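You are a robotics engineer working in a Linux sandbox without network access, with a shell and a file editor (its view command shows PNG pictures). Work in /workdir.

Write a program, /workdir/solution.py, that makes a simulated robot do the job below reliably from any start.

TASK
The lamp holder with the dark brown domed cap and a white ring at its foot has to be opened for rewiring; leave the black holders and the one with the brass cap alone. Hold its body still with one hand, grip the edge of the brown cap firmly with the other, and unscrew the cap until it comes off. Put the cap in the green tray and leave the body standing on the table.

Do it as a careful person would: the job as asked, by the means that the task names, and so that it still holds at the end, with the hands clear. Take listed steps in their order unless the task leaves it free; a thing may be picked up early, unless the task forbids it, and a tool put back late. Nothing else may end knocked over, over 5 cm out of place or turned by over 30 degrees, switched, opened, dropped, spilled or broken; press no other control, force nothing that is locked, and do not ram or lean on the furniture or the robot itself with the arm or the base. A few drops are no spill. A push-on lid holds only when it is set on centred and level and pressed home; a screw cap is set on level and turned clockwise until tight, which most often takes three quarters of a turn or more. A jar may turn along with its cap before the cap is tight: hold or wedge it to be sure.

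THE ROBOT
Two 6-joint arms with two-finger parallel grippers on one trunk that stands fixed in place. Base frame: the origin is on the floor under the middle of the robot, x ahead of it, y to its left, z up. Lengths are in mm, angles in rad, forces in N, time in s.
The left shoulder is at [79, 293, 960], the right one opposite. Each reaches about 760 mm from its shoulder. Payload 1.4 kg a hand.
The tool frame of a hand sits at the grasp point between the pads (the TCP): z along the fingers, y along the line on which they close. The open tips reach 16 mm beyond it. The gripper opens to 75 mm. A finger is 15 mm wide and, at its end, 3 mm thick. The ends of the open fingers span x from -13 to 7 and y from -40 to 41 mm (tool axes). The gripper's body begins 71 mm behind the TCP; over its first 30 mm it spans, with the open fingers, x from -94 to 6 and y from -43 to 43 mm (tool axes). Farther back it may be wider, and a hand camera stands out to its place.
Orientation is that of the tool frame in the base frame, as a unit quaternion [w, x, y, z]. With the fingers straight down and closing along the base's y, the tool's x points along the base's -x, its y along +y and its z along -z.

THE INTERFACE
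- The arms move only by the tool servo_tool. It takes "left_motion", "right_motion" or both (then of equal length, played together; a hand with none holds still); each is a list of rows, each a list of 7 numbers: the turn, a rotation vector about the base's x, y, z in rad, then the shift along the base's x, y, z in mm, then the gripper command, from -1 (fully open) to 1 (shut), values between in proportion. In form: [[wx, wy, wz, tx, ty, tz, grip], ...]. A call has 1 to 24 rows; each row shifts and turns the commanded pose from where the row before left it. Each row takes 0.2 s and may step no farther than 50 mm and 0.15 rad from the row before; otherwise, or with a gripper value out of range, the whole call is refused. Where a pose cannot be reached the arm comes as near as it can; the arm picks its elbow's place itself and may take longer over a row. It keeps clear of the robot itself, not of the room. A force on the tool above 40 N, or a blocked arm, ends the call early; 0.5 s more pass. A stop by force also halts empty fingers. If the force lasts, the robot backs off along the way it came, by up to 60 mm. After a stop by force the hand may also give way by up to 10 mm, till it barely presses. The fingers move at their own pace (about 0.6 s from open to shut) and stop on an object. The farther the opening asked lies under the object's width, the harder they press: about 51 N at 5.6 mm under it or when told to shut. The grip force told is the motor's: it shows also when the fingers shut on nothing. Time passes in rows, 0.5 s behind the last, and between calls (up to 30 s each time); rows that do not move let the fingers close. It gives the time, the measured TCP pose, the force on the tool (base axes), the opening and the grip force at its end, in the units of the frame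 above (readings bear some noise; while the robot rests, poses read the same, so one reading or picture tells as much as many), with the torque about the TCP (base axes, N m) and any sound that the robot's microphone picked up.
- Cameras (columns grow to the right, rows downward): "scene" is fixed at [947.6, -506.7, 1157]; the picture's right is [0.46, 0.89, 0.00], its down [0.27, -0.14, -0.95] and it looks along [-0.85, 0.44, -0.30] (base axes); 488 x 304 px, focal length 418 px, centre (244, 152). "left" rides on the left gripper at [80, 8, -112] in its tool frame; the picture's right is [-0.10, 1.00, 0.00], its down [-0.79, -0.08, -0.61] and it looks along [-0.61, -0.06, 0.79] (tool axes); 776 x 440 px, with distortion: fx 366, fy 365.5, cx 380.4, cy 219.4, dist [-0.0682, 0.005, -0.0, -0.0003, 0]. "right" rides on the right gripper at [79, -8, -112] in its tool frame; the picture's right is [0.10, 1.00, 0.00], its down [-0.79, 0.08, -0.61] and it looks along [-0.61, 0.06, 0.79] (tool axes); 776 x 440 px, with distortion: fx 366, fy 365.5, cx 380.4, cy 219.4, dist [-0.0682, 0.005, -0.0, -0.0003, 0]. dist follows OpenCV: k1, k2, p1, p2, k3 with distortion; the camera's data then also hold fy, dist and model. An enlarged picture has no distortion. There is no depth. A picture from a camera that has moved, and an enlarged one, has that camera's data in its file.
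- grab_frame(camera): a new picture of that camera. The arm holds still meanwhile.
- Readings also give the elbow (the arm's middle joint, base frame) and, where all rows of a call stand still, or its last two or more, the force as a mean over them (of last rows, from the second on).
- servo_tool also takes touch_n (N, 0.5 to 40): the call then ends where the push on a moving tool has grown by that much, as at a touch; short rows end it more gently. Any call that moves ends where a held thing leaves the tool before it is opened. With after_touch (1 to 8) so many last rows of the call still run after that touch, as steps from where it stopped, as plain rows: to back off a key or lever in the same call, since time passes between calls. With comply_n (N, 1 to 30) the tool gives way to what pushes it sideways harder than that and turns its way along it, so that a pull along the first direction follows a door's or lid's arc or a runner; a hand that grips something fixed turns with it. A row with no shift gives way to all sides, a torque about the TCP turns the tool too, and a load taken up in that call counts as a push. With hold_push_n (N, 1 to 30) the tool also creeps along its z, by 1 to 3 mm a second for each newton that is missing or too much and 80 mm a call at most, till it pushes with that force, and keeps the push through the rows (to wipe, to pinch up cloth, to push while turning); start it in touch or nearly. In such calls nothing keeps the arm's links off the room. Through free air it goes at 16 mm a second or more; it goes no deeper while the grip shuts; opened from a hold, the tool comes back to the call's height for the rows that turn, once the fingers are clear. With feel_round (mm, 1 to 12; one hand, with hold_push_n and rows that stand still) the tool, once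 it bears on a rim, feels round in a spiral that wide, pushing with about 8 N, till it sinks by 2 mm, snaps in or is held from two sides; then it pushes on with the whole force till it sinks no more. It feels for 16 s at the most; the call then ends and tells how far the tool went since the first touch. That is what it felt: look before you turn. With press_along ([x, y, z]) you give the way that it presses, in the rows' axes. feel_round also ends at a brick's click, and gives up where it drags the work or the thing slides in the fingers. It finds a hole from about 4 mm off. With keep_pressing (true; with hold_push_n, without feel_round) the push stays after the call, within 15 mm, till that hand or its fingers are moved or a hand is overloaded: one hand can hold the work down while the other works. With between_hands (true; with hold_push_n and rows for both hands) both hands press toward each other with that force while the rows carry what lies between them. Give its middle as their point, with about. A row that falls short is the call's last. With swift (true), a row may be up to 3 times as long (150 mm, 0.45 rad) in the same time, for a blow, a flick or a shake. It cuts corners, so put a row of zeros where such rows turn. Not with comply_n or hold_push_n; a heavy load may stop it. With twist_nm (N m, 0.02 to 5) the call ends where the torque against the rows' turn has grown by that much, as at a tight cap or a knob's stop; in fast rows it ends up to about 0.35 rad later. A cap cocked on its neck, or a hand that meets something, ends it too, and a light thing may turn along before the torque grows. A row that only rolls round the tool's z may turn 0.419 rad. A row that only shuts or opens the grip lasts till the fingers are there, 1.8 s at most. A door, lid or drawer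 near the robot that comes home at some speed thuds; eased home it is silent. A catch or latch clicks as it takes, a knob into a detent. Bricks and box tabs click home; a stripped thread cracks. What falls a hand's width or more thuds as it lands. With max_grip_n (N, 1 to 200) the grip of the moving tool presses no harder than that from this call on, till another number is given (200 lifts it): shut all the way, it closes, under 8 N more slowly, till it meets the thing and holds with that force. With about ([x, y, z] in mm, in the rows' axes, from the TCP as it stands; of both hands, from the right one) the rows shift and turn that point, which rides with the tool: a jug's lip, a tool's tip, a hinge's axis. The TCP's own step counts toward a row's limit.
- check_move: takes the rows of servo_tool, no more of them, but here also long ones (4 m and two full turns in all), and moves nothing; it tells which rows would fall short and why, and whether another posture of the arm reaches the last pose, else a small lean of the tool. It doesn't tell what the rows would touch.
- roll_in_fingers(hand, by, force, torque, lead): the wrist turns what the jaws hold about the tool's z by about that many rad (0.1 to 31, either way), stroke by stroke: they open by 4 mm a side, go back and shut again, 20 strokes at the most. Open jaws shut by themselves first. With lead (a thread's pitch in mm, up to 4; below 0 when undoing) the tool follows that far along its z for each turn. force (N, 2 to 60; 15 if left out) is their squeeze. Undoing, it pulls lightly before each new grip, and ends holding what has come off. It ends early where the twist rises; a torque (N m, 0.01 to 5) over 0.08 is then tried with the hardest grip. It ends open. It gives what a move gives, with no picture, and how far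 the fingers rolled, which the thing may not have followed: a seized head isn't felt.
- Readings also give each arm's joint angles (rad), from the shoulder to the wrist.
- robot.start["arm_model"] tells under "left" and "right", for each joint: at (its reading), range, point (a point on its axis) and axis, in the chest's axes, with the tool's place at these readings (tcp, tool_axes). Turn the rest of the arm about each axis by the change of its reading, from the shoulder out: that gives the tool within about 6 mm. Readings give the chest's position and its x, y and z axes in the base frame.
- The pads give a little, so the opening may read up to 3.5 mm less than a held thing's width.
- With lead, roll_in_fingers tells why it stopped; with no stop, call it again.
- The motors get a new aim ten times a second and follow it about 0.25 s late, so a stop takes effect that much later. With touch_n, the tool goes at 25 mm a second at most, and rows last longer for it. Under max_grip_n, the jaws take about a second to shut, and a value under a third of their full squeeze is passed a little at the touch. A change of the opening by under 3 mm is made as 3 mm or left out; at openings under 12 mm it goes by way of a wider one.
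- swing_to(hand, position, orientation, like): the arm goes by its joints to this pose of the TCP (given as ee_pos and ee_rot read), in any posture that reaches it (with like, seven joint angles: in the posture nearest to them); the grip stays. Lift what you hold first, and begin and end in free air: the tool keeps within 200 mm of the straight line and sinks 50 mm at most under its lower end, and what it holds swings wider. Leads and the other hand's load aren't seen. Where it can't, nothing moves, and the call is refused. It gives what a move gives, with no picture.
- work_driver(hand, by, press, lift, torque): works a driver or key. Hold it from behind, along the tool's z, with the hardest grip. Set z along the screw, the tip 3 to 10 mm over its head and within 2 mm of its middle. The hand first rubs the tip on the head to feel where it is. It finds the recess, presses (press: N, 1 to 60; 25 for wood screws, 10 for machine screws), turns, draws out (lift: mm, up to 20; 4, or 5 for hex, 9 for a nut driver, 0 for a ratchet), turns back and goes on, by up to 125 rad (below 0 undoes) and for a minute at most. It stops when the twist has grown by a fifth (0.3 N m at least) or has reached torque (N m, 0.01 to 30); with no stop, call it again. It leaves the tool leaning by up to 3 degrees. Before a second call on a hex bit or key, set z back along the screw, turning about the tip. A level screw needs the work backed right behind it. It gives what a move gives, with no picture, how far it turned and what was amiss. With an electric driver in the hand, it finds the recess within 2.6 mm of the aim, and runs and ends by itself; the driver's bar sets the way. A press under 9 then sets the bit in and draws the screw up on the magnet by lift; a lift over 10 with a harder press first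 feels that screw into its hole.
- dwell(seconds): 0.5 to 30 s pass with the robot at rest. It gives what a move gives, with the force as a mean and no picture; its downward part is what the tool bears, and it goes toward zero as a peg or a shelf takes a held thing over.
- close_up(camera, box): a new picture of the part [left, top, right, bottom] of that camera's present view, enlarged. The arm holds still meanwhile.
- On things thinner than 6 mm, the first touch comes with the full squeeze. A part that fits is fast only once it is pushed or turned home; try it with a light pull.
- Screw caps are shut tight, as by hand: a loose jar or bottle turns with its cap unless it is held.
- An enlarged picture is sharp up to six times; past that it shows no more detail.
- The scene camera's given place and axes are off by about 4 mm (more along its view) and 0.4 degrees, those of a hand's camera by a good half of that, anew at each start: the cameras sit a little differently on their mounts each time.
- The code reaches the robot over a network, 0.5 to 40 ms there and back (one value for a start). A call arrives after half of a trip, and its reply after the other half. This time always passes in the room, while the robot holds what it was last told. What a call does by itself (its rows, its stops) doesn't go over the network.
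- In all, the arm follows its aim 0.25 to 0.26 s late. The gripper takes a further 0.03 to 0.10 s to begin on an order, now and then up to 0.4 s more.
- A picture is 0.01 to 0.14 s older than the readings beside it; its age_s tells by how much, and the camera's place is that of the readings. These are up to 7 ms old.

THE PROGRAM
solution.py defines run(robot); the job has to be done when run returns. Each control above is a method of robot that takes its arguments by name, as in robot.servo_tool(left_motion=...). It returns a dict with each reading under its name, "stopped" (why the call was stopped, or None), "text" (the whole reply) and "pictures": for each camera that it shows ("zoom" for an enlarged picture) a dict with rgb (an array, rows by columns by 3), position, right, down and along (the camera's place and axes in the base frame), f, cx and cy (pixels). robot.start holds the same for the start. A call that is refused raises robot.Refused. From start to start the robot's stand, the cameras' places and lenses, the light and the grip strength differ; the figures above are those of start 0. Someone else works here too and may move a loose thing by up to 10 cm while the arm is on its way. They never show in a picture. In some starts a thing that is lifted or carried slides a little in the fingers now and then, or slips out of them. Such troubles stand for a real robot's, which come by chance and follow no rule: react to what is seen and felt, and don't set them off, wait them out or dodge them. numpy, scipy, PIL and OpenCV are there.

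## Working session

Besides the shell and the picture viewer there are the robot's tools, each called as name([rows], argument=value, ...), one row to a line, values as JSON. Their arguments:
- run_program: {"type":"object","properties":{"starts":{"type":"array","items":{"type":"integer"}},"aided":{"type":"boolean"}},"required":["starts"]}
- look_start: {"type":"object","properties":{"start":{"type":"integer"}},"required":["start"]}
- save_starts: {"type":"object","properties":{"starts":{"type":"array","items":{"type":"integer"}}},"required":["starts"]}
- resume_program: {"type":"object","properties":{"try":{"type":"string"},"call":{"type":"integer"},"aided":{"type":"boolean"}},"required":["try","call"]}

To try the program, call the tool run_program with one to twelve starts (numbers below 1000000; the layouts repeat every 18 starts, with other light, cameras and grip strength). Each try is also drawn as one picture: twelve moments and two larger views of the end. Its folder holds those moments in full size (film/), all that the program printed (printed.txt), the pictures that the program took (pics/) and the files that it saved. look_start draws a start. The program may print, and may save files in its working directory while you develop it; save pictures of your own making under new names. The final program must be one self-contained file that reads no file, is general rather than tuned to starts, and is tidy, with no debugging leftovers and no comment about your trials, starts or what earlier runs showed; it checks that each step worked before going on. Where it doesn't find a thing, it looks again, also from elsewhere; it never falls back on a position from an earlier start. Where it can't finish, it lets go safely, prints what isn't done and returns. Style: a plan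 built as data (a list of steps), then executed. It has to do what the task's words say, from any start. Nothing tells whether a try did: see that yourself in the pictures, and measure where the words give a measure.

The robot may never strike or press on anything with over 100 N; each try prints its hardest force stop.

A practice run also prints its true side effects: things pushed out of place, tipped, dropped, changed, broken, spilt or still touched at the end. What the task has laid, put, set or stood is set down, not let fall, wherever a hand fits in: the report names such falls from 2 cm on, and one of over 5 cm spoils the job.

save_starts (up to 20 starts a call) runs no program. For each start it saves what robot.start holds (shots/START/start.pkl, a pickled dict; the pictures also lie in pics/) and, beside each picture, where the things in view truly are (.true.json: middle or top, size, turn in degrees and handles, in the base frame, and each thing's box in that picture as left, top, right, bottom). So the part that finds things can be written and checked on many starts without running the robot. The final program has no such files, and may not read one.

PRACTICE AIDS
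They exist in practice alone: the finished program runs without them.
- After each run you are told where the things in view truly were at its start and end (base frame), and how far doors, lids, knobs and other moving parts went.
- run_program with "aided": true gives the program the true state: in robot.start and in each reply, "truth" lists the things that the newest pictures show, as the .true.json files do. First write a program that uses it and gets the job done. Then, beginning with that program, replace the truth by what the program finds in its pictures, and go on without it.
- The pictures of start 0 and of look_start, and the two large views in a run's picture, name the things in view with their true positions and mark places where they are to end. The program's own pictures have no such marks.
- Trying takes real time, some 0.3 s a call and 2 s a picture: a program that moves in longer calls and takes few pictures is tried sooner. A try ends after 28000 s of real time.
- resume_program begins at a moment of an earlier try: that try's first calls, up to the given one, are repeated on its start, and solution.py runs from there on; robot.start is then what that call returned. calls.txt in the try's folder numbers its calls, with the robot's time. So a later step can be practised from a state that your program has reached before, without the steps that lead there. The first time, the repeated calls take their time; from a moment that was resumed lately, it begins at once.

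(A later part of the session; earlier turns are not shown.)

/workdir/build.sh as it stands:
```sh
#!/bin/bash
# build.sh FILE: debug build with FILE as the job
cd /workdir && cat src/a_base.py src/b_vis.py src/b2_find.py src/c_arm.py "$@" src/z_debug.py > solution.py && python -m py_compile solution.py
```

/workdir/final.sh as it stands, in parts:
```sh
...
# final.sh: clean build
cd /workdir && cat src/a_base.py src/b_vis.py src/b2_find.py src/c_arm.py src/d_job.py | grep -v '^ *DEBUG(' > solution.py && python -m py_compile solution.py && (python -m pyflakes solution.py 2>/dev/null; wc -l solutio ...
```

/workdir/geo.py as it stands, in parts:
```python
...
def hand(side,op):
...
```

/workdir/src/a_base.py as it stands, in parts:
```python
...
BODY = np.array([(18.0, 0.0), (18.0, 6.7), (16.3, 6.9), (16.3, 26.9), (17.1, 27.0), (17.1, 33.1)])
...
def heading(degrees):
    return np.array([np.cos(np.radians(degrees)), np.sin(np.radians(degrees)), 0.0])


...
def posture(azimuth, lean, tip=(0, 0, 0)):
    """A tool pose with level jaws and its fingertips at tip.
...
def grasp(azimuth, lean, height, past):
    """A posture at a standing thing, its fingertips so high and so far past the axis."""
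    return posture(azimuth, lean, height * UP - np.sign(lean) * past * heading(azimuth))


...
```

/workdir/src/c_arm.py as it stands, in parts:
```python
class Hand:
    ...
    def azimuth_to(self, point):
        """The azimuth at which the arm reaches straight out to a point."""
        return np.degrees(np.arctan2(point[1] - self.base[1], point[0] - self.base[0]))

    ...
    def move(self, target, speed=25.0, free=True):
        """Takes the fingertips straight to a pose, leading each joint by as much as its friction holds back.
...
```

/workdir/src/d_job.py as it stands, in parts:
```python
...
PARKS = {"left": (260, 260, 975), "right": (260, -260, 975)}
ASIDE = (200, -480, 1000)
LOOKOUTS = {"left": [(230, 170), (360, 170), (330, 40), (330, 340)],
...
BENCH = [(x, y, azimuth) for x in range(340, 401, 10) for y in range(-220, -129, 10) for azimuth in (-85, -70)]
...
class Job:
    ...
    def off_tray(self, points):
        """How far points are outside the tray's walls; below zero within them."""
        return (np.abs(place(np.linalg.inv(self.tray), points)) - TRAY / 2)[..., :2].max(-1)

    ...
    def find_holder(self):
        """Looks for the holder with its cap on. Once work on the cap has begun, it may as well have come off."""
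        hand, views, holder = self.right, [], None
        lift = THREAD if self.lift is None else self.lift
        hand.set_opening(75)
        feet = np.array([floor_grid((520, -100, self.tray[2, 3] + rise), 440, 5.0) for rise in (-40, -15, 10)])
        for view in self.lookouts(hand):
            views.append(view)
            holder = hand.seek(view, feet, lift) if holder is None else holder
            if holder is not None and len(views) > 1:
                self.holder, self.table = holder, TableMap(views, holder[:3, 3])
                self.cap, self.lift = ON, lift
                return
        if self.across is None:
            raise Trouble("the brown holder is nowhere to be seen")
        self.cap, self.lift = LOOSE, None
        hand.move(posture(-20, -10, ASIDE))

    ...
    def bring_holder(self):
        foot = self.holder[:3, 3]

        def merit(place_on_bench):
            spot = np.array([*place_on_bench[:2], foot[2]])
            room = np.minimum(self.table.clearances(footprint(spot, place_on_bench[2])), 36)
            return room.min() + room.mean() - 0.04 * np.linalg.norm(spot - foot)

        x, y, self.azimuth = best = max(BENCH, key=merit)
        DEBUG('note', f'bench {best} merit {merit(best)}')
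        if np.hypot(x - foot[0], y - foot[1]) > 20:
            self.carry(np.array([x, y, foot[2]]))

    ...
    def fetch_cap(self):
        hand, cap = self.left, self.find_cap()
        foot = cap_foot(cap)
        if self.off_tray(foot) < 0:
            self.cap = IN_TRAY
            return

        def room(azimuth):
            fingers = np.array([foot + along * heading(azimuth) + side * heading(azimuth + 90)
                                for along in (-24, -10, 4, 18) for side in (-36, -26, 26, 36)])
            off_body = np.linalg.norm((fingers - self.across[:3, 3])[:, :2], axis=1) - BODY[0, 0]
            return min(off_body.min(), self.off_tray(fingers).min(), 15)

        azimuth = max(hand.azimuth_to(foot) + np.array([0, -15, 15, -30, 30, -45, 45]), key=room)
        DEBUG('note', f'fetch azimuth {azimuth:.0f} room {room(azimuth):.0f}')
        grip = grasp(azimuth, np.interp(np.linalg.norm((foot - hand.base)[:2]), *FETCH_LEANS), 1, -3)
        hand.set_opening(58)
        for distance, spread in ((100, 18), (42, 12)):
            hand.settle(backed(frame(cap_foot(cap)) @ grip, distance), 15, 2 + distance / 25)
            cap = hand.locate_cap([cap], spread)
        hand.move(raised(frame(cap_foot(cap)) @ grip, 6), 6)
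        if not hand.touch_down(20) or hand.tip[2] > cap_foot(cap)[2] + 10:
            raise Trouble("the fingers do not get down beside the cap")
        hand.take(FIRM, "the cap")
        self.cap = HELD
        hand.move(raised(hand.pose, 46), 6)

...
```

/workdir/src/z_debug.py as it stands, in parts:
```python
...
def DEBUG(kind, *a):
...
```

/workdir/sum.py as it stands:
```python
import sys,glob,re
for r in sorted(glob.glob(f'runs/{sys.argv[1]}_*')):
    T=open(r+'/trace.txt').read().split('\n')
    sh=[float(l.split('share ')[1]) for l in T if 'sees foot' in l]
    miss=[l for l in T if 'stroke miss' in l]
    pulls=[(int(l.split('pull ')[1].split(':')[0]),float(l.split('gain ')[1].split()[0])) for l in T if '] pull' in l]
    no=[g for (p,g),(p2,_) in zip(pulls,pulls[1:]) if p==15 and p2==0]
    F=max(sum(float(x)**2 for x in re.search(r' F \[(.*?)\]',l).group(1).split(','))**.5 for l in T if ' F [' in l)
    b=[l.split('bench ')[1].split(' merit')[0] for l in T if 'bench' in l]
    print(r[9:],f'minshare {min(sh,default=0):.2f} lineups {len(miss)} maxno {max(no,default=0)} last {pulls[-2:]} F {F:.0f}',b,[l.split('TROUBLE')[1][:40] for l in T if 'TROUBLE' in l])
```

```bash
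cd /workdir && python - <<'E'
p='src/d_job.py'; s=open(p).read()
s=s.replace("ASIDE = (200, -480, 1000)","ASIDE = (300, -470, 1000)")
s=s.replace("hand.move(posture(-20, -10, ASIDE))","hand.move(posture(0, -10, ASIDE))")
old=s[s.index("        def room(azimuth):"):s.index("        grip = grasp(azimuth, np.interp(")]
new='''        def merit(azimuth):
            """Room for the fingers, and how squarely the jaws lie across the cap's axis."""
            fingers = np.array([foot + along * heading(azimuth) + side * heading(azimuth + 90)
                                for along in (-24, -10, 4, 18) for side in (-36, -26, 26, 36)])
            off_body = np.linalg.norm((fingers - self.across[:3, 3])[:, :2], axis=1) - BODY[0, 0]
            askew = abs(cap[:3, 2] @ heading(azimuth + 90))
            return min(off_body.min(), self.off_tray(fingers).min(), 15) - 12 * max(askew, 0.15)

        azimuth = max(hand.azimuth_to(foot) + np.array([0, -15, 15, -30, 30, -45, 45, -60, 60]), key=merit)
        DEBUG('note', f'fetch azimuth {azimuth:.0f} merit {merit(azimuth):.0f}')
'''
s=s.replace(old,new)
s=s.replace("x, y, self.azimuth = best = max(BENCH, key=merit)\n        DEBUG('note', f'bench {best} merit {merit(best)}')","x, y, self.azimuth = max(BENCH, key=merit)\n        DEBUG('note', f'bench {(x, y, self.azimuth)} merit {merit((x, y, self.azimuth))}')")
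open(p,'w').write(s)
E
./build.sh src/d_job.py && echo built
```

```text
built
```

run_program(starts=[131,132,133,134,135,136,137,138,139,140,141,142])

```text
start 131: the program ran to its end; ended at 279 s after 286 calls; force stops 0; side effects: none; picture: runs/046_start131/film.png
truly, at the start (base frame, mm): brown lamp holder middle [520.0, -90.0, 780.0], turned 180.0 degrees; sorting tray middle [420.0, 90.0, 774.0], turned 180.0 degrees; brown lamp holder cap middle [520.0, -90.0, 805.0], turned 180.0 degrees; sorting tray middle [578.0, 60.0, 774.0], turned 179.0 degrees; kitchen scale tare button middle [552.0, -345.0, 779.0], slid to -0.0 (shut 0.0, open 2.0); kitchen scale middle [638.0, -290.0, 769.0], turned -90.0 degrees; screwdriver middle [545.0, 399.0, 768.0], turned 0.0 degrees
truly, at the end (base frame, mm): brown lamp holder middle [521.0, -91.0, 780.0], turned 180.0 degrees; sorting tray middle [421.0, 89.0, 774.0], turned 180.0 degrees; brown lamp holder cap middle [428.0, 84.0, 776.0], turned 7.0 degrees; kitchen scale tare button middle [552.0, -345.0, 779.0], slid to -0.0 (shut 0.0, open 2.0); screwdriver middle [545.0, 399.0, 768.0], turned 0.0 degrees; sorting tray middle [578.0, 60.0, 774.0], turned 179.0 degrees; kitchen scale middle [638.0, -290.0, 769.0], turned -90.0 degrees
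truly, parts that move: kitchen scale tare button slides from 0 (shut) to 2 (open) mm: -0 at the start, -0 to -0 on the way, -0 at the end; lot two bulb carton flap turns from 0 (shut) to 170 (open) degrees: 0 at the start, 0 to 0 on the way, 0 at the end; lot one bulb carton flap turns from 0 (shut) to 170 (open) degrees: 0 at the start, 0 to 0 on the way, 0 at the end
Done: the cap lies in the green tray and the body stands on the table.

start 132: the program ran to its end; ended at 286 s after 284 calls; force stops 0; side effects: none; picture: runs/046_start132/film.png
truly, at the start (base frame, mm): brown lamp holder middle [470.0, -40.0, 780.0], turned 180.0 degrees; sorting tray middle [370.0, 140.0, 774.0], turned 180.0 degrees; sorting tray middle [528.0, 110.0, 774.0], turned 179.0 degrees; brown lamp holder cap middle [470.0, -40.0, 805.0], turned 180.0 degrees; kitchen scale tare button middle [502.0, -295.0, 779.0], slid to -0.0 (shut 0.0, open 2.0); screwdriver middle [495.0, 449.0, 768.0], turned 0.0 degrees; lot two bulb carton flap middle [735.0, 304.0, 783.0], turned to 0.0 degrees (shut 0.0, open 170.0); bulb carton middle [736.0, 345.0, 785.0], turned 178.0 degrees; kitchen scale middle [588.0, -240.0, 769.0], turned -90.0 degrees
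truly, at the end (base frame, mm): brown lamp holder middle [470.0, -41.0, 780.0], turned 177.0 degrees; sorting tray middle [373.0, 138.0, 774.0], turned -180.0 degrees; brown lamp holder cap middle [387.0, 131.0, 776.0], turned 33.0 degrees; kitchen scale tare button middle [502.0, -295.0, 779.0], slid to -0.0 (shut 0.0, open 2.0); sorting tray middle [528.0, 110.0, 774.0], turned 179.0 degrees; screwdriver middle [495.0, 449.0, 768.0], turned 0.0 degrees; kitchen scale middle [588.0, -240.0, 769.0], turned -90.0 degrees
truly, parts that move: kitchen scale tare button slides from 0 (shut) to 2 (open) mm: -0 at the start, -0 to -0 on the way, -0 at the end; lot two bulb carton flap turns from 0 (shut) to 170 (open) degrees: 0 at the start, 0 to 0 on the way, 0 at the end; lot one bulb carton flap turns from 0 (shut) to 170 (open) degrees: 0 at the start, 0 to 0 on the way, 0 at the end
Done: the cap lies in the green tray and the body stands on the table.

start 133: the program ran to its end; ended at 269 s after 278 calls; force stops 0; side effects: none; picture: runs/046_start133/film.png
truly, at the start (base frame, mm): brown lamp holder middle [420.0, -90.0, 780.0], turned 180.0 degrees; sorting tray middle [320.0, 90.0, 774.0], turned 180.0 degrees; brown lamp holder cap middle [420.0, -90.0, 805.0], turned 180.0 degrees; sorting tray middle [478.0, 60.0, 774.0], turned 179.0 degrees; kitchen scale tare button middle [452.0, -345.0, 779.0], slid to -0.0 (shut 0.0, open 2.0); kitchen scale middle [538.0, -290.0, 769.0], turned -90.0 degrees; dusting brush middle [670.0, -150.0, 768.0], turned -6.0 degrees; screwdriver middle [445.0, 399.0, 768.0], turned 0.0 degrees; lot two bulb carton flap middle [685.0, 254.0, 783.0], turned to 0.0 degrees (shut 0.0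, open 170.0); bulb carton middle [686.0, 295.0, 785.0], turned 178.0 degrees
truly, at the end (base frame, mm): brown lamp holder middle [423.0, -91.0, 780.0], turned -176.0 degrees; sorting tray middle [322.0, 88.0, 774.0], turned -180.0 degrees; brown lamp holder cap middle [328.0, 74.0, 776.0], turned 23.0 degrees; kitchen scale tare button middle [452.0, -345.0, 779.0], slid to -0.0 (shut 0.0, open 2.0); screwdriver middle [445.0, 399.0, 768.0], turned 0.0 degrees; kitchen scale middle [538.0, -290.0, 769.0], turned -90.0 degrees; sorting tray middle [478.0, 60.0, 774.0], turned 179.0 degrees
truly, parts that move: kitchen scale tare button slides from 0 (shut) to 2 (open) mm: -0 at the start, -0 to -0 on the way, -0 at the end; lot two bulb carton flap turns from 0 (shut) to 170 (open) degrees: 0 at the start, 0 to 0 on the way, 0 at the end; lot one bulb carton flap turns from 0 (shut) to 170 (open) degrees: 0 at the start, 0 to 0 on the way, 0 at the end
Done: the cap lies in the green tray and the body stands on the table.

start 134: the program ran to its end; ended at 286 s after 290 calls; force stops 0; side effects: none; picture: runs/046_start134/film.png
truly, at the start (base frame, mm): brown lamp holder middle [520.0, -90.0, 780.0], turned 180.0 degrees; sorting tray middle [420.0, 90.0, 774.0], turned 180.0 degrees; brown lamp holder cap middle [520.0, -90.0, 805.0], turned 180.0 degrees; sorting tray middle [578.0, 60.0, 774.0], turned 179.0 degrees; kitchen scale tare button middle [552.0, -345.0, 779.0], slid to -0.0 (shut 0.0, open 2.0); kitchen scale middle [638.0, -290.0, 769.0], turned -90.0 degrees; screwdriver middle [545.0, 399.0, 768.0], turned 0.0 degrees
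truly, at the end (base frame, mm): brown lamp holder middle [521.0, -92.0, 780.0], turned 180.0 degrees; sorting tray middle [421.0, 89.0, 774.0], turned -180.0 degrees; brown lamp holder cap middle [431.0, 80.0, 776.0], turned 25.0 degrees; kitchen scale tare button middle [552.0, -345.0, 779.0], slid to -0.0 (shut 0.0, open 2.0); screwdriver middle [545.0, 399.0, 768.0], turned 0.0 degrees; sorting tray middle [578.0, 60.0, 774.0], turned 179.0 degrees; kitchen scale middle [638.0, -290.0, 769.0], turned -90.0 degrees
truly, parts that move: kitchen scale tare button slides from 0 (shut) to 2 (open) mm: -0 at the start, -0 to -0 on the way, -0 at the end; lot two bulb carton flap turns from 0 (shut) to 170 (open) degrees: 0 at the start, 0 to 0 on the way, 0 at the end
Done: the cap lies in the green tray and the body stands on the table.

start 135: the program ran to its end; ended at 370 s after 369 calls; force stops 0; side effects: none; picture: runs/046_start135/film.png
truly, at the start (base frame, mm): brown lamp holder middle [470.0, -40.0, 780.0], turned 180.0 degrees; sorting tray middle [370.0, 140.0, 774.0], turned 180.0 degrees; brown lamp holder cap middle [470.0, -40.0, 805.0], turned 180.0 degrees; sorting tray middle [528.0, 110.0, 774.0], turned 179.0 degrees; kitchen scale tare button middle [502.0, -295.0, 779.0], slid to -0.0 (shut 0.0, open 2.0); kitchen scale middle [588.0, -240.0, 769.0], turned -90.0 degrees; screwdriver middle [495.0, 449.0, 768.0], turned 0.0 degrees; lot two bulb carton flap middle [735.0, 304.0, 783.0], turned to 0.0 degrees (shut 0.0, open 170.0)
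truly, at the end (base frame, mm): brown lamp holder middle [469.0, -42.0, 780.0], turned 180.0 degrees; sorting tray middle [371.0, 139.0, 774.0], turned 180.0 degrees; brown lamp holder cap middle [377.0, 132.0, 776.0], turned 26.0 degrees; kitchen scale tare button middle [502.0, -295.0, 779.0], slid to -0.0 (shut 0.0, open 2.0); sorting tray middle [528.0, 110.0, 774.0], turned 179.0 degrees; screwdriver middle [495.0, 449.0, 768.0], turned 0.0 degrees; kitchen scale middle [588.0, -240.0, 769.0], turned -90.0 degrees
truly, parts that move: kitchen scale tare button slides from 0 (shut) to 2 (open) mm: -0 at the start, -0 to -0 on the way, -0 at the end; lot two bulb carton flap turns from 0 (shut) to 170 (open) degrees: 0 at the start, 0 to 0 on the way, 0 at the end; lot one bulb carton flap turns from 0 (shut) to 170 (open) degrees: 0 at the start, 0 to 0 on the way, 0 at the end
Could not unscrew the cap: the left hand was stopped: stopped in row 4 (left hand): the held thing left the tool; the commanded pose is now the measured one.
Done: the cap lies in the green tray and the body stands on the table.

start 136: the program ran to its end; ended at 276 s after 280 calls; force stops 0; side effects: none; picture: runs/046_start136/film.png
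truly, at the start (base frame, mm): brown lamp holder middle [420.0, -90.0, 780.0], turned 180.0 degrees; brown lamp holder cap middle [420.0, -90.0, 805.0], turned 180.0 degrees; sorting tray middle [320.0, 90.0, 774.0], turned 180.0 degrees; sorting tray middle [478.0, 60.0, 774.0], turned 179.0 degrees; kitchen scale tare button middle [452.0, -345.0, 779.0], slid to -0.0 (shut 0.0, open 2.0); kitchen scale middle [538.0, -290.0, 769.0], turned -90.0 degrees; dusting brush middle [670.0, -150.0, 768.0], turned -6.0 degrees
truly, at the end (base frame, mm): brown lamp holder middle [424.0, -89.0, 780.0], turned -179.0 degrees; sorting tray middle [322.0, 88.0, 774.0], turned 180.0 degrees; brown lamp holder cap middle [332.0, 83.0, 776.0], turned 19.0 degrees; kitchen scale tare button middle [452.0, -345.0, 779.0], slid to -0.0 (shut 0.0, open 2.0); kitchen scale middle [538.0, -290.0, 769.0], turned -90.0 degrees; sorting tray middle [478.0, 60.0, 774.0], turned 179.0 degrees
truly, parts that move: kitchen scale tare button slides from 0 (shut) to 2 (open) mm: -0 at the start, -0 to -0 on the way, -0 at the end; lot two bulb carton flap turns from 0 (shut) to 170 (open) degrees: 0 at the start, 0 to 0 on the way, 0 at the end; lot one bulb carton flap turns from 0 (shut) to 170 (open) degrees: 0 at the start, 0 to 0 on the way, 0 at the end
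Done: the cap lies in the green tray and the body stands on the table.

start 137: the program ran to its end; ended at 281 s after 280 calls; force stops 0; side effects: none; picture: runs/046_start137/film.png
truly, at the start (base frame, mm): brown lamp holder middle [520.0, -90.0, 780.0], turned 180.0 degrees; sorting tray middle [420.0, 90.0, 774.0], turned 180.0 degrees; kitchen scale tare button middle [552.0, -345.0, 779.0], slid to -0.0 (shut 0.0, open 2.0); sorting tray middle [578.0, 60.0, 774.0], turned 179.0 degrees; brown lamp holder cap middle [520.0, -90.0, 805.0], turned 180.0 degrees; kitchen scale middle [638.0, -290.0, 769.0], turned -90.0 degrees
truly, at the end (base frame, mm): brown lamp holder middle [522.0, -90.0, 780.0], turned 180.0 degrees; sorting tray middle [422.0, 88.0, 774.0], turned -180.0 degrees; brown lamp holder cap middle [431.0, 76.0, 776.0], turned 25.0 degrees; kitchen scale tare button middle [552.0, -345.0, 779.0], slid to -0.0 (shut 0.0, open 2.0); screwdriver middle [545.0, 399.0, 768.0], turned 0.0 degrees; sorting tray middle [578.0, 60.0, 774.0], turned 179.0 degrees; kitchen scale middle [638.0, -290.0, 769.0], turned -90.0 degrees
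truly, parts that move: kitchen scale tare button slides from 0 (shut) to 2 (open) mm: -0 at the start, -0 to -0 on the way, -0 at the end; lot two bulb carton flap turns from 0 (shut) to 170 (open) degrees: 0 at the start, 0 to 0 on the way, 0 at the end; lot one bulb carton flap turns from 0 (shut) to 170 (open) degrees: 0 at the start, 0 to 0 on the way, 0 at the end
Done: the cap lies in the green tray and the body stands on the table.

start 138: the program ran to its end; ended at 356 s after 353 calls; force stops 0; side effects: none; picture: runs/046_start138/film.png
truly, at the start (base frame, mm): brown lamp holder middle [420.0, -90.0, 780.0], turned 180.0 degrees; brown lamp holder cap middle [420.0, -90.0, 805.0], turned 180.0 degrees; sorting tray middle [320.0, 90.0, 774.0], turned 180.0 degrees; sorting tray middle [478.0, 60.0, 774.0], turned 179.0 degrees; kitchen scale tare button middle [452.0, -345.0, 779.0], slid to -0.0 (shut 0.0, open 2.0); kitchen scale middle [538.0, -290.0, 769.0], turned -90.0 degrees; screwdriver middle [445.0, 399.0, 768.0], turned 0.0 degrees; dusting brush middle [670.0, -150.0, 768.0], turned -6.0 degrees
truly, at the end (base frame, mm): brown lamp holder middle [422.0, -90.0, 780.0], turned 179.0 degrees; brown lamp holder cap middle [329.0, 84.0, 776.0], turned 23.0 degrees; sorting tray middle [323.0, 87.0, 774.0], turned 180.0 degrees; screwdriver middle [445.0, 399.0, 768.0], turned 0.0 degrees; kitchen scale middle [538.0, -290.0, 769.0], turned -90.0 degrees; sorting tray middle [478.0, 60.0, 774.0], turned 179.0 degrees
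truly, parts that move: kitchen scale tare button slides from 0 (shut) to 2 (open) mm: -0 at the start, -0 to -0 on the way, -0 at the end; lot two bulb carton flap turns from 0 (shut) to 170 (open) degrees: 0 at the start, 0 to 0 on the way, 0 at the end; lot one bulb carton flap turns from 0 (shut) to 170 (open) degrees: 0 at the start, 0 to 0 on the way, 0 at the end
Could not unscrew the cap: the left hand was stopped: stopped in row 1 (left hand): the held thing left the tool; the commanded pose is now the measured one.
Done: the cap lies in the green tray and the body stands on the table.

start 139: the program ran to its end; ended at 281 s after 283 calls; force stops 0; side effects: none; picture: runs/046_start139/film.png
truly, at the start (base frame, mm): brown lamp holder middle [520.0, -90.0, 780.0], turned 180.0 degrees; sorting tray middle [420.0, 90.0, 774.0], turned 180.0 degrees; brown lamp holder cap middle [520.0, -90.0, 805.0], turned 180.0 degrees; sorting tray middle [578.0, 60.0, 774.0], turned 179.0 degrees; kitchen scale tare button middle [552.0, -345.0, 779.0], slid to -0.0 (shut 0.0, open 2.0); screwdriver middle [545.0, 399.0, 768.0], turned 0.0 degrees; kitchen scale middle [638.0, -290.0, 769.0], turned -90.0 degrees
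truly, at the end (base frame, mm): brown lamp holder middle [525.0, -89.0, 780.0], turned 178.0 degrees; sorting tray middle [422.0, 89.0, 774.0], turned 180.0 degrees; brown lamp holder cap middle [430.0, 76.0, 776.0], turned 25.0 degrees; kitchen scale tare button middle [552.0, -345.0, 779.0], slid to -0.0 (shut 0.0, open 2.0); screwdriver middle [545.0, 399.0, 768.0], turned 0.0 degrees; sorting tray middle [578.0, 60.0, 774.0], turned 179.0 degrees; kitchen scale middle [638.0, -290.0, 769.0], turned -90.0 degrees
truly, parts that move: kitchen scale tare button slides from 0 (shut) to 2 (open) mm: -0 at the start, -0 to -0 on the way, -0 at the end; lot two bulb carton flap turns from 0 (shut) to 170 (open) degrees: 0 at the start, 0 to 0 on the way, 0 at the end
Done: the cap lies in the green tray and the body stands on the table.

start 140: the program ran to its end; ended at 297 s after 296 calls; force stops 0; side effects: none; picture: runs/046_start140/film.png
truly, at the start (base frame, mm): brown lamp holder middle [420.0, -90.0, 780.0], turned 180.0 degrees; sorting tray middle [320.0, 90.0, 774.0], turned 180.0 degrees; sorting tray middle [478.0, 60.0, 774.0], turned 179.0 degrees; brown lamp holder cap middle [420.0, -90.0, 805.0], turned 180.0 degrees; kitchen scale tare button middle [452.0, -345.0, 779.0], slid to -0.0 (shut 0.0, open 2.0); kitchen scale middle [538.0, -290.0, 769.0], turned -90.0 degrees; screwdriver middle [445.0, 399.0, 768.0], turned 0.0 degrees
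truly, at the end (base frame, mm): brown lamp holder middle [422.0, -93.0, 780.0], turned -178.0 degrees; brown lamp holder cap middle [325.0, 79.0, 776.0], turned 42.0 degrees; sorting tray middle [326.0, 84.0, 774.0], turned -180.0 degrees; kitchen scale tare button middle [452.0, -345.0, 779.0], slid to -0.0 (shut 0.0, open 2.0); screwdriver middle [445.0, 399.0, 768.0], turned 0.0 degrees; kitchen scale middle [538.0, -290.0, 769.0], turned -90.0 degrees; sorting tray middle [478.0, 60.0, 774.0], turned 179.0 degrees
truly, parts that move: kitchen scale tare button slides from 0 (shut) to 2 (open) mm: -0 at the start, -0 to -0 on the way, -0 at the end; lot two bulb carton flap turns from 0 (shut) to 170 (open) degrees: 0 at the start, 0 to 0 on the way, 0 at the end; lot one bulb carton flap turns from 0 (shut) to 170 (open) degrees: 0 at the start, 0 to 0 on the way, 0 at the end
Done: the cap lies in the green tray and the body stands on the table.

start 141: the program ran to its end; ended at 276 s after 281 calls; force stops 0; side effects: none; picture: runs/046_start141/film.png
truly, at the start (base frame, mm): brown lamp holder middle [520.0, -90.0, 780.0], turned 180.0 degrees; brown lamp holder cap middle [520.0, -90.0, 805.0], turned 180.0 degrees; sorting tray middle [420.0, 90.0, 774.0], turned 180.0 degrees; kitchen scale tare button middle [552.0, -345.0, 779.0], slid to -0.0 (shut 0.0, open 2.0); sorting tray middle [578.0, 60.0, 774.0], turned 179.0 degrees; kitchen scale middle [638.0, -290.0, 769.0], turned -90.0 degrees
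truly, at the end (base frame, mm): brown lamp holder middle [519.0, -93.0, 780.0], turned -180.0 degrees; sorting tray middle [422.0, 89.0, 774.0], turned -180.0 degrees; brown lamp holder cap middle [431.0, 73.0, 776.0], turned 20.0 degrees; kitchen scale tare button middle [552.0, -345.0, 779.0], slid to -0.0 (shut 0.0, open 2.0); screwdriver middle [545.0, 399.0, 768.0], turned 0.0 degrees; sorting tray middle [578.0, 60.0, 774.0], turned 179.0 degrees; kitchen scale middle [638.0, -290.0, 769.0], turned -90.0 degrees
truly, parts that move: kitchen scale tare button slides from 0 (shut) to 2 (open) mm: -0 at the start, -0 to -0 on the way, -0 at the end; lot two bulb carton flap turns from 0 (shut) to 170 (open) degrees: 0 at the start, 0 to 0 on the way, 0 at the end; lot one bulb carton flap turns from 0 (shut) to 170 (open) degrees: 0 at the start, 0 to 0 on the way, 0 at the end
Done: the cap lies in the green tray and the body stands on the table.

start 142: the program ran to its end; ended at 284 s after 291 calls; force stops 0; side effects: none; picture: runs/046_start142/film.png
truly, at the start (base frame, mm): brown lamp holder middle [420.0, -90.0, 780.0], turned 180.0 degrees; sorting tray middle [320.0, 90.0, 774.0], turned 180.0 degrees; brown lamp holder cap middle [420.0, -90.0, 805.0], turned 180.0 degrees; sorting tray middle [478.0, 60.0, 774.0], turned 179.0 degrees; kitchen scale tare button middle [452.0, -345.0, 779.0], slid to -0.0 (shut 0.0, open 2.0); kitchen scale middle [538.0, -290.0, 769.0], turned -90.0 degrees; screwdriver middle [445.0, 399.0, 768.0], turned 0.0 degrees; lot two bulb carton flap middle [685.0, 254.0, 783.0], turned to 0.0 degrees (shut 0.0, open 170.0); bulb carton middle [686.0, 295.0, 785.0], turned 178.0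 degrees; dusting brush middle [670.0, -150.0, 768.0], turned -6.0 degrees
truly, at the end (base frame, mm): brown lamp holder middle [422.0, -90.0, 780.0], turned 180.0 degrees; brown lamp holder cap middle [328.0, 81.0, 776.0], turned 28.0 degrees; sorting tray middle [324.0, 86.0, 774.0], turned -180.0 degrees; kitchen scale tare button middle [452.0, -345.0, 779.0], slid to -0.0 (shut 0.0, open 2.0); screwdriver middle [445.0, 399.0, 768.0], turned 0.0 degrees; kitchen scale middle [538.0, -290.0, 769.0], turned -90.0 degrees; sorting tray middle [478.0, 60.0, 774.0], turned 179.0 degrees
truly, parts that move: kitchen scale tare button slides from 0 (shut) to 2 (open) mm: -0 at the start, -0 to -0 on the way, -0 at the end; lot two bulb carton flap turns from 0 (shut) to 170 (open) degrees: 0 at the start, 0 to 0 on the way, 0 at the end; lot one bulb carton flap turns from 0 (shut) to 170 (open) degrees: 0 at the start, 0 to 0 on the way, 0 at the end
Done: the cap lies in the green tray and the body stands on the table.
```

```bash
cd /workdir && ls && wc -l src/*.py && cat final.sh build.sh && python sum.py 046
```

```text
__pycache__
build.sh
caps.pkl
dbg.py
devlib.py
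dump.py
exp.json
exp1.py
exp2.py
final.sh
fing.pkl
geo.py
kin.py
lib.py
mont.py
ov.py
pics
runs
shots
show.py
solution.py
src
src_bak4
src_bak5
start0
sum.py
t1.py
t10.py
t11.py
t12.py
t13.py
t14.py
t15.py
t16.py
t17.py
t18.py
t19.py
t2.py
t20.py
t21.py
t22.py
t23.py
t24.py
t25.py
t26.py
t27.py
t28.py
t29.py
t3.py
t30.py
t31.py
t32.py
t33.py
t34.py
t35.py
t36.py
t37.py
t38.py
t39.py
t4.py
t5.py
t6.py
t7.py
t8.py
t9.py
tr.sh
vis.py
  108 src/a_base.py
  176 src/b2_find.py
  267 src/b_vis.py
  233 src/c_arm.py
  396 src/d_job.py
  283 src/old_job.py
  232 src/old_vis.py
  218 src/x_arm.py
   35 src/x_drop.py
   14 src/x_explore.py
   15 src/x_restore.py
   61 src/z_debug.py
 2038 total
#!/bin/bash
# final.sh: clean build
cd /workdir && cat src/a_base.py src/b_vis.py src/b2_find.py src/c_arm.py src/d_job.py | grep -v '^ *DEBUG(' > solution.py && python -m py_compile solution.py && (python -m pyflakes solution.py 2>/dev/null; wc -l solution.py; awk 'length>120' solution.py | wc -l)
#!/bin/bash
# build.sh FILE: debug build with FILE as the job
cd /workdir && cat src/a_base.py src/b_vis.py src/b2_find.py src/c_arm.py "$@" src/z_debug.py > solution.py && python -m py_compile solution.py
start131 minshare 0.72 lineups 19 maxno 0.8 last [(15, 9.6), (24, 16.9)] F 13 ['(400, -200, -85)'] []
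start132 minshare 0.21 lineups 18 maxno 0.5 last [(15, 10.0), (24, 16.0)] F 10 ['(380, -150, -85)'] []
start133 minshare 0.62 lineups 18 maxno 1.0 last [(0, -1.1), (15, 13.5)] F 10 ['(340, -170, -85)'] []
start134 minshare 0.65 lineups 18 maxno 1.1 last [(15, 10.7), (24, 16.2)] F 12 ['(400, -190, -85)'] []
start135 minshare 0.68 lineups 20 maxno 0.9 last [(0, -0.3), (15, 13.2)] F 10 ['(370, -150, -85)', '(360, -150, -85)'] [' the left hand was stopped: stopped in r']
start136 minshare 0.61 lineups 18 maxno 1.0 last [(15, 7.7), (24, 16.1)] F 11 ['(350, -170, -85)'] []
start137 minshare 0.68 lineups 18 maxno 0.8 last [(15, 10.6), (24, 15.9)] F 12 ['(400, -190, -85)'] []
start138 minshare 0.58 lineups 19 maxno 1.0 last [(15, 10.0), (24, 15.3)] F 10 ['(340, -190, -85)', '(340, -190, -85)'] [' the left hand was stopped: stopped in r']
start139 minshare 0.64 lineups 20 maxno 0.8 last [(0, -1.0), (15, 13.4)] F 11 ['(400, -170, -85)'] []
start140 minshare 0.70 lineups 19 maxno 1.1 last [(15, 9.5), (24, 17.7)] F 11 ['(350, -200, -85)'] []
start141 minshare 0.63 lineups 18 maxno 1.1 last [(15, 10.3), (24, 18.5)] F 13 ['(400, -210, -85)'] []
start142 minshare 0.64 lineups 20 maxno 1.0 last [(0, -0.9), (15, 11.9)] F 11 ['(340, -210, -85)'] []
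```

```bash
cd /workdir && cat src/d_job.py
```

```text
# Where the fingertips go to rest, to make way for the other arm, and to look over the table.
PARKS = {"left": (260, 260, 975), "right": (260, -260, 975)}
ASIDE = (300, -470, 1000)
LOOKOUTS = {"left": [(230, 170), (360, 170), (330, 40), (330, 340)],
            "right": [(230, -170), (360, -170), (360, -20), (300, -90), (360, -340), (450, -170)]}
# A table is about so high, give or take so much.
TABLE_LEVEL = (750, 80)
# Places and azimuths of the holding hand at which both arms have room in their joints and keep off the trunk.
BENCH = [(x, y, azimuth) for x in range(340, 401, 10) for y in range(-220, -129, 10) for azimuth in (-85, -70)]

# Grips as lean, height of the fingertips and their reach past the thing's axis.
CARRY_GRIP = (-35, 14, 5)
BODY_GRIP = (38, 11, 4)
CAP_GRIP = (-61, 35.3, 1.5)
# The cap hand's azimuth against the holding hand's at the ends of a stroke.
STROKE = (-18, 12)
TRAY_LEAN = -38
# The loose cap is taken steeply, or more aslant at the end of the arm's reach: distances and their leans.
FETCH_LEANS = ((520, 680), (-15, -48))
GENTLE, FIRM, FULL = 25, 35, 200

# What is known of the cap.
ON, HELD, LOOSE, IN_TRAY = "on the holder", "in the hand", "loose somewhere", "in the green tray"


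def footprint(spot, azimuth):
    """Points of the table above which the two hands are low while they work at a spot."""
    holding = [along * heading(azimuth) + side * min(55, 35 + along / 3) * heading(azimuth + 90)
               for along in (-20, 15, 50, 85, 115) for side in (-1, 0, 1)]
    turning = [-radius * heading(azimuth + swing) for radius in (60, 110, 155, 195) for swing in (-22, -3, 16)]
    return spot + np.array(holding + turning)


class Job:
    """What is known of the work so far, and the steps that do it.

    The right hand knows the holder, its home and the table; the left one knows the tray, and the holder as "across".
    """

    def __init__(self, robot):
        readings = dict(robot.start)
        self.left, self.right = Hand(robot, "left", readings), Hand(robot, "right", readings)
        self.cap, self.lift = ON, 0.0
        self.holder = self.home = self.tray = self.table = self.azimuth = self.across = None

    def park(self, hand):
        hand.move(posture(0, -10, PARKS[hand.name]))

    def lookouts(self, hand):
        """Takes a hand from one lookout to the next."""
        for x, y in LOOKOUTS[hand.name]:
            with suppress(Trouble):
                hand.move(posture(0, -10, (x, y, PARKS[hand.name][2])))
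            yield hand.look()

    def clear(self, hand):
        """Sets down whatever a hand holds and takes it away from the work."""
        if hand.tip[2] < PARKS[hand.name][2] - 100:
            with suppress(Trouble):
                if hand.holding:
                    hand.touch_down(60)
            with suppress(Trouble):
                hand.draw_back()
            hand.move(raised(hand.pose, 40), 12)
        self.park(hand)

    def clear_hands(self):
        self.clear(self.left)
        self.clear(self.right)

    def let_go(self):
        """Leaves the work safely after a setback; where things are has to be found anew."""
        for hand in (self.left, self.right):
            with suppress(Trouble):
                self.clear(hand)
        self.cap = LOOSE if self.cap == HELD else self.cap

    def check_cameras(self):
        for hand in (self.left, self.right):
            self.park(hand)
            hand.set_opening(45)
        for hand in (self.left, self.right):
            for shift in (0, -40, 60, 120):
                hand.move(posture(0, -10, PARKS[hand.name] + shift * heading(45 * np.sign(hand.base[1]))))
                if hand.calibrate():
                    break
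            else:
                raise Trouble(f"the {hand.name} fingertips do not show clearly")
            hand.set_opening(75)

    def tray_pose(self, height):
        """The cap hand over the middle of the tray."""
        azimuth = np.clip(self.left.azimuth_to(self.tray[:3, 3]), -80, -50)
        return posture(azimuth, TRAY_LEAN, self.tray[:3, 3] + height * UP)

    def off_tray(self, points):
        """How far points are outside the tray's walls; below zero within them."""
        return (np.abs(place(np.linalg.inv(self.tray), points)) - TRAY / 2)[..., :2].max(-1)

    def find_tray(self):
        hand = self.left
        hand.set_opening(75)
        for view in self.lookouts(hand):
            with suppress(Trouble):
                self.tray = fit_tray(view, *TABLE_LEVEL)
                hand.move(backed(self.tray_pose(50), 70))
                self.tray = fit_tray(hand.look(), self.tray[2, 3], 25)
                self.park(hand)
                return
        raise Trouble("the green tray is nowhere to be seen")

    def find_holder(self):
        """Looks for the holder with its cap on. Once work on the cap has begun, it may as well have come off."""
        hand, views, holder = self.right, [], None
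        lift = THREAD if self.lift is None else self.lift
        hand.set_opening(75)
        feet = np.array([floor_grid((520, -100, self.tray[2, 3] + rise), 440, 5.0) for rise in (-40, -15, 10)])
        for view in self.lookouts(hand):
            views.append(view)
            holder = hand.seek(view, feet, lift) if holder is None else holder
            if holder is not None and len(views) > 1:
                self.holder, self.table = holder, TableMap(views, holder[:3, 3])
                self.cap, self.lift = ON, lift
                return
        if self.across is None:
            raise Trouble("the brown holder is nowhere to be seen")
        self.cap, self.lift = LOOSE, None
        hand.move(posture(0, -10, ASIDE))

    def find_body(self):
        for spot in self.right.survey(self.holder[:3, 3], self.home):
            with suppress(Trouble):
                self.holder, _ = self.right.locate(frame(spot), 24, 4, None, least=0.6)
                return
        raise Trouble("the body is nowhere to be seen")

    def carry_grip(self, foot):
        return grasp(self.right.azimuth_to(foot), *CARRY_GRIP)

    def carry(self, goal):
        """Takes the holder up with the right hand and stands it with its foot at a goal."""
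        hand, grip = self.right, self.carry_grip(self.holder[:3, 3])
        hand.set_opening(55)
        start = hand.approach(self.holder, grip, -grip[:3, 2], ((95, 30), (55, 10), (14, 5)), self.lift)
        hand.settle(start @ grip, 6)
        hand.take(GENTLE, "the holder")
        self.home = start[:3, 3] if self.home is None else self.home
        height = 14 if self.table.clearances(np.linspace(start[:3, 3], goal, 30)).min() > 30 else 40
        goal = frame((*goal[:2], start[2, 3]), start[:3, :3])
        in_hand = np.linalg.inv(hand.pose) @ start
        hand.move(raised(hand.pose, height), 6)
        hand.check_hold("the holder")
        hand.move(raised(goal @ self.carry_grip(goal[:3, 3]), height), 12)
        hand.check_hold("the holder")
        held, _ = hand.locate(hand.pose @ in_hand, 14, 8, self.lift)
        in_hand = np.linalg.inv(hand.pose) @ held
        hand.move(raised(goal, 7) @ np.linalg.inv(in_hand), 5, free=False)
        if not hand.touch_down(25):
            raise Trouble("the holder meets no table")
        hand.set_opening(55)
        self.holder, _ = hand.locate(hand.pose @ in_hand, 10, 4, self.lift)
        hand.draw_back()

    def bring_holder(self):
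        foot = self.holder[:3, 3]

        def merit(place_on_bench):
            spot = np.array([*place_on_bench[:2], foot[2]])
            room = np.minimum(self.table.clearances(footprint(spot, place_on_bench[2])), 36)
            return room.min() + room.mean() - 0.04 * np.linalg.norm(spot - foot)

        x, y, self.azimuth = max(BENCH, key=merit)
        DEBUG('note', f'bench {(x, y, self.azimuth)} merit {merit((x, y, self.azimuth))}')
        if np.hypot(x - foot[0], y - foot[1]) > 20:
            self.carry(np.array([x, y, foot[2]]))

    def cap_grip(self, swing):
        """A grip at the cap's edge; as the cap rises, the fingertips come to lie lower on it."""
        return raised(grasp(self.azimuth + swing, *CAP_GRIP), 0.35 * self.lift)

    def hold_body(self):
        left, right = self.left, self.right
        grip, facing = grasp(self.azimuth, *BODY_GRIP), self.cap_grip(np.mean(STROKE))
        right.set_opening(55)
        holder = right.approach(self.holder, grip, UP, ((105, 30),), self.lift)
        self.home = holder[:3, 3] if self.home is None else self.home
        left.move(posture(self.azimuth, -44, holder[:3, 3] - 115 * heading(self.azimuth) + 100 * UP))
        left.set_opening(55)
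        feet = np.array([floor_grid(holder[:3, 3] + rise * UP, 70, 4.0) for rise in (-25, 0, 25, 50)])
        across = left.seek(left.look(), feet, self.lift)
        if across is None:
            raise Trouble("the left camera does not find the holder")
        self.across = left.approach(across, facing, -facing[:3, 2], ((90, 20), (55, 10)), self.lift)
        holder = right.approach(holder, grip, UP, ((60, 10), (25, 5), (8, 3)), self.lift)
        right.settle(raised(holder @ grip, 8))
        right.touch_down(25)
        holder, _ = right.locate(holder, 3, 3, self.lift)
        tip = place(np.linalg.inv(holder), right.tip)
        DEBUG('note', f'tip in holder {tip}')
        if not 4 < tip[2] < 16:
            raise Trouble("the holding fingers do not get down to the foot")
        right.take(FULL, "the body")
        self.holder, _ = right.locate(holder, 6, 3, self.lift)
        right.follow([raised(right.pose, -4)])

    def comes_off(self):
        """Pulls lightly at the cap, and farther as long as it follows; tells whether it parts from the body."""
        left, right = self.left, self.right
        start, gap = left.pose, left.tip[2] - right.tip[2]

        def parting(pull):
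            left.move(raised(start, pull), 4, free=False)
            DEBUG('note', f'pull {pull}: left {left.tip[2] - place(start, TIP)[2]:.1f} gain {left.tip[2] - right.tip[2] - gap:.1f} openings {left.opening} {right.opening}')
            return left.tip[2] - right.tip[2] - gap

        for pull, least in ((15, 2.2), (24, 4), (33, 9), (42, 11)):
            gain = parting(pull)
            if gain > 11:
                left.check_hold("the cap")
                right.check_hold("the body")
                return True
            if gain < least and parting(0) < 2:
                break
        return False

    def line_up(self, holder):
        """Swings the open fingers to the start of a stroke till they are at the cap's edge; returns the holder's frame."""
        hand = self.left
        for _ in range(6):
            hand.move(holder @ self.cap_grip(STROKE[0]), 10)
            holder, self.lift = hand.locate(holder, 3, 2, self.lift, 0.7)
            miss = hand.tip - place(holder @ self.cap_grip(STROKE[0]), TIP)
            DEBUG('note', f'stroke miss {miss} tip in holder {place(np.linalg.inv(holder), hand.tip)}')
            if abs(miss[2]) < 1.9 and np.linalg.norm(miss) < 3.2:
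                return holder
            hand.move(holder @ self.cap_grip(np.mean(STROKE)), 10)
        raise Trouble("the fingers do not get to the cap's edge")

    def unscrew_cap(self):
        left, right = self.left, self.right
        first, last, facing = (self.cap_grip(swing) for swing in (*STROKE, np.mean(STROKE)))
        self.across = left.approach(self.across, facing, -facing[:3, 2], ((28, 8),), self.lift)
        at_last = left.approach(self.across, last, -last[:3, 2], ((12, 6), (2, 3)), self.lift)
        left.set_opening(48)
        at_first = left.approach(self.across, first, UP, ((4, 8),), self.lift)
        left.move(at_last @ last, 10)
        for stroke in range(60):
            at_first = self.line_up(at_first)
            left.take(FIRM if self.lift > 0.8 and stroke < 24 else FULL, "the cap")
            left.move(at_last @ self.cap_grip(STROKE[1]), 8, free=False)
            right.check_hold("the body")
            if (stroke > 8 or self.lift > 1.5) and self.comes_off():
                break
            left.set_opening(48)
            at_last, self.lift = left.locate(at_last, 3, 2, self.lift, 0.7)
        else:
            raise Trouble("the cap does not come off")
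        self.cap, self.lift = HELD, None
        DEBUG('state', self)
        left.move(frame(-22 * heading(self.azimuth) - UP) @ left.pose, 6)
        left.move(posture(self.azimuth, TRAY_LEAN, place(self.across, 53 * UP - 80 * heading(self.azimuth))), 8)

    def find_cap(self):
        """The frame of the loose cap, sought from the tray back to the body."""
        hand = self.left
        for spot in hand.survey(self.tray[:3, 3], np.append(self.across[:2, 3], self.tray[2, 3])):
            with suppress(Trouble):
                cap = hand.locate_cap(cap_rests(spot), 16)
                with suppress(Trouble):
                    self.tray = fit_tray(hand.look(), self.tray[2, 3], 6)
                return cap
        raise Trouble("the cap is nowhere to be seen")

    def fetch_cap(self):
        hand, cap = self.left, self.find_cap()
        foot = cap_foot(cap)
        if self.off_tray(foot) < 0:
            self.cap = IN_TRAY
            return

        def merit(azimuth):
            """Room for the fingers, and how squarely the jaws lie across the cap's axis."""
            fingers = np.array([foot + along * heading(azimuth) + side * heading(azimuth + 90)
                                for along in (-24, -10, 4, 18) for side in (-36, -26, 26, 36)])
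            off_body = np.linalg.norm((fingers - self.across[:3, 3])[:, :2], axis=1) - BODY[0, 0]
            askew = abs(cap[:3, 2] @ heading(azimuth + 90))
            return min(off_body.min(), self.off_tray(fingers).min(), 15) - 12 * max(askew, 0.15)

        azimuth = max(hand.azimuth_to(foot) + np.array([0, -15, 15, -30, 30, -45, 45, -60, 60]), key=merit)
        DEBUG('note', f'fetch azimuth {azimuth:.0f} merit {merit(azimuth):.0f}')
        grip = grasp(azimuth, np.interp(np.linalg.norm((foot - hand.base)[:2]), *FETCH_LEANS), 1, -3)
        hand.set_opening(58)
        for distance, spread in ((100, 18), (42, 12)):
            hand.settle(backed(frame(cap_foot(cap)) @ grip, distance), 15, 2 + distance / 25)
            cap = hand.locate_cap([cap], spread)
        hand.move(raised(frame(cap_foot(cap)) @ grip, 6), 6)
        if not hand.touch_down(20) or hand.tip[2] > cap_foot(cap)[2] + 10:
            raise Trouble("the fingers do not get down beside the cap")
        hand.take(FIRM, "the cap")
        self.cap = HELD
        hand.move(raised(hand.pose, 46), 6)

    def reach_tray(self):
        """Takes the cap over the middle of the tray, wherever that stands by now."""
        hand, misses = self.left, 0
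        for _ in range(6):
            way = self.tray_pose(50)
            hand.move(frame(65 * misses * unit(way[:3, 2] * (-1, -1, 0))) @ way, 15)
            hand.check_hold("the cap")
            try:
                self.tray, misses = fit_tray(hand.look(), self.tray[2, 3], 6), 0
            except Trouble:
                misses += 1
            if misses > 2:
                break
            if not misses and tip_gap(hand.pose, self.tray_pose(50)) < 14:
                return True
        return False

    def lay_cap(self):
        hand, start = self.left, self.left.pose
        hand.check_hold("the cap")
        if not self.reach_tray():
            hand.move(start, 15)
            raise Trouble("the green tray is not where it was seen")
        hand.move(self.tray_pose(19), 6, free=False)
        if not hand.touch_down(25):
            raise Trouble("the cap does not meet the tray's floor")
        DEBUG('note', f'cap down, tip in tray {hand.tip - self.tray[:3, 3]}')
        self.cap = LOOSE
        hand.draw_back()

    def release_body(self):
        if self.right.holding:
            self.right.set_opening(55)
            self.right.move(raised(self.right.pose, 100), 12)

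    def check_cap(self):
        if self.off_tray(self.find_cap()[:3, 3]) > 0:
            raise Trouble("the cap lies outside the tray")
        self.cap = IN_TRAY

    def return_body(self):
        self.park(self.left)
        self.find_body()
        if np.linalg.norm(self.holder[:2, 3] - self.home[:2]) > 25:
            self.carry(self.home)


Step = namedtuple("Step", "name action when")

# Each step is taken while the cap is in one of the states named for it. After a setback the plan begins anew.
PLAN = [
    Step("check the hand cameras", Job.check_cameras, {ON}),
    Step("find the green tray", Job.find_tray, {ON, LOOSE}),
    Step("find the brown holder", Job.find_holder, {ON, LOOSE}),
    Step("stand the holder where both hands fit", Job.bring_holder, {ON}),
    Step("hold the body", Job.hold_body, {ON}),
    Step("unscrew the cap", Job.unscrew_cap, {ON}),
    Step("pick up the loose cap", Job.fetch_cap, {LOOSE}),
    Step("lay the cap in the green tray", Job.lay_cap, {HELD}),
    Step("let go of the body", Job.release_body, {LOOSE}),
    Step("see the cap lie in the tray", Job.check_cap, {LOOSE}),
    Step("stand the body back in its place", Job.return_body, {IN_TRAY}),
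    Step("take the hands away", Job.clear_hands, {IN_TRAY}),
]
ATTEMPTS = 8


def execute(job, plan):
    """Goes through a plan once; returns the step that met with a setback, if any did."""
    for step in plan:
        if job.cap in step.when:
            DEBUG('note', f'==== {step.name}')
            DEBUG('state', job)
            try:
                step.action(job)
            except Trouble as trouble:
                print(f"Could not {step.name}: {trouble}.")
                DEBUG('note', f'TROUBLE {trouble}')
                DEBUG('state', job)
                job.let_go()
                return step
    return None


def run(robot):
    job = Job(robot)
    for _ in range(ATTEMPTS):
        failed = execute(job, PLAN)
        if failed is None:
            print("Done: the cap lies in the green tray and the body stands on the table.")
            return
    print(f"Not done: {failed.name}, and all steps after it. The cap is {job.cap}.")
```

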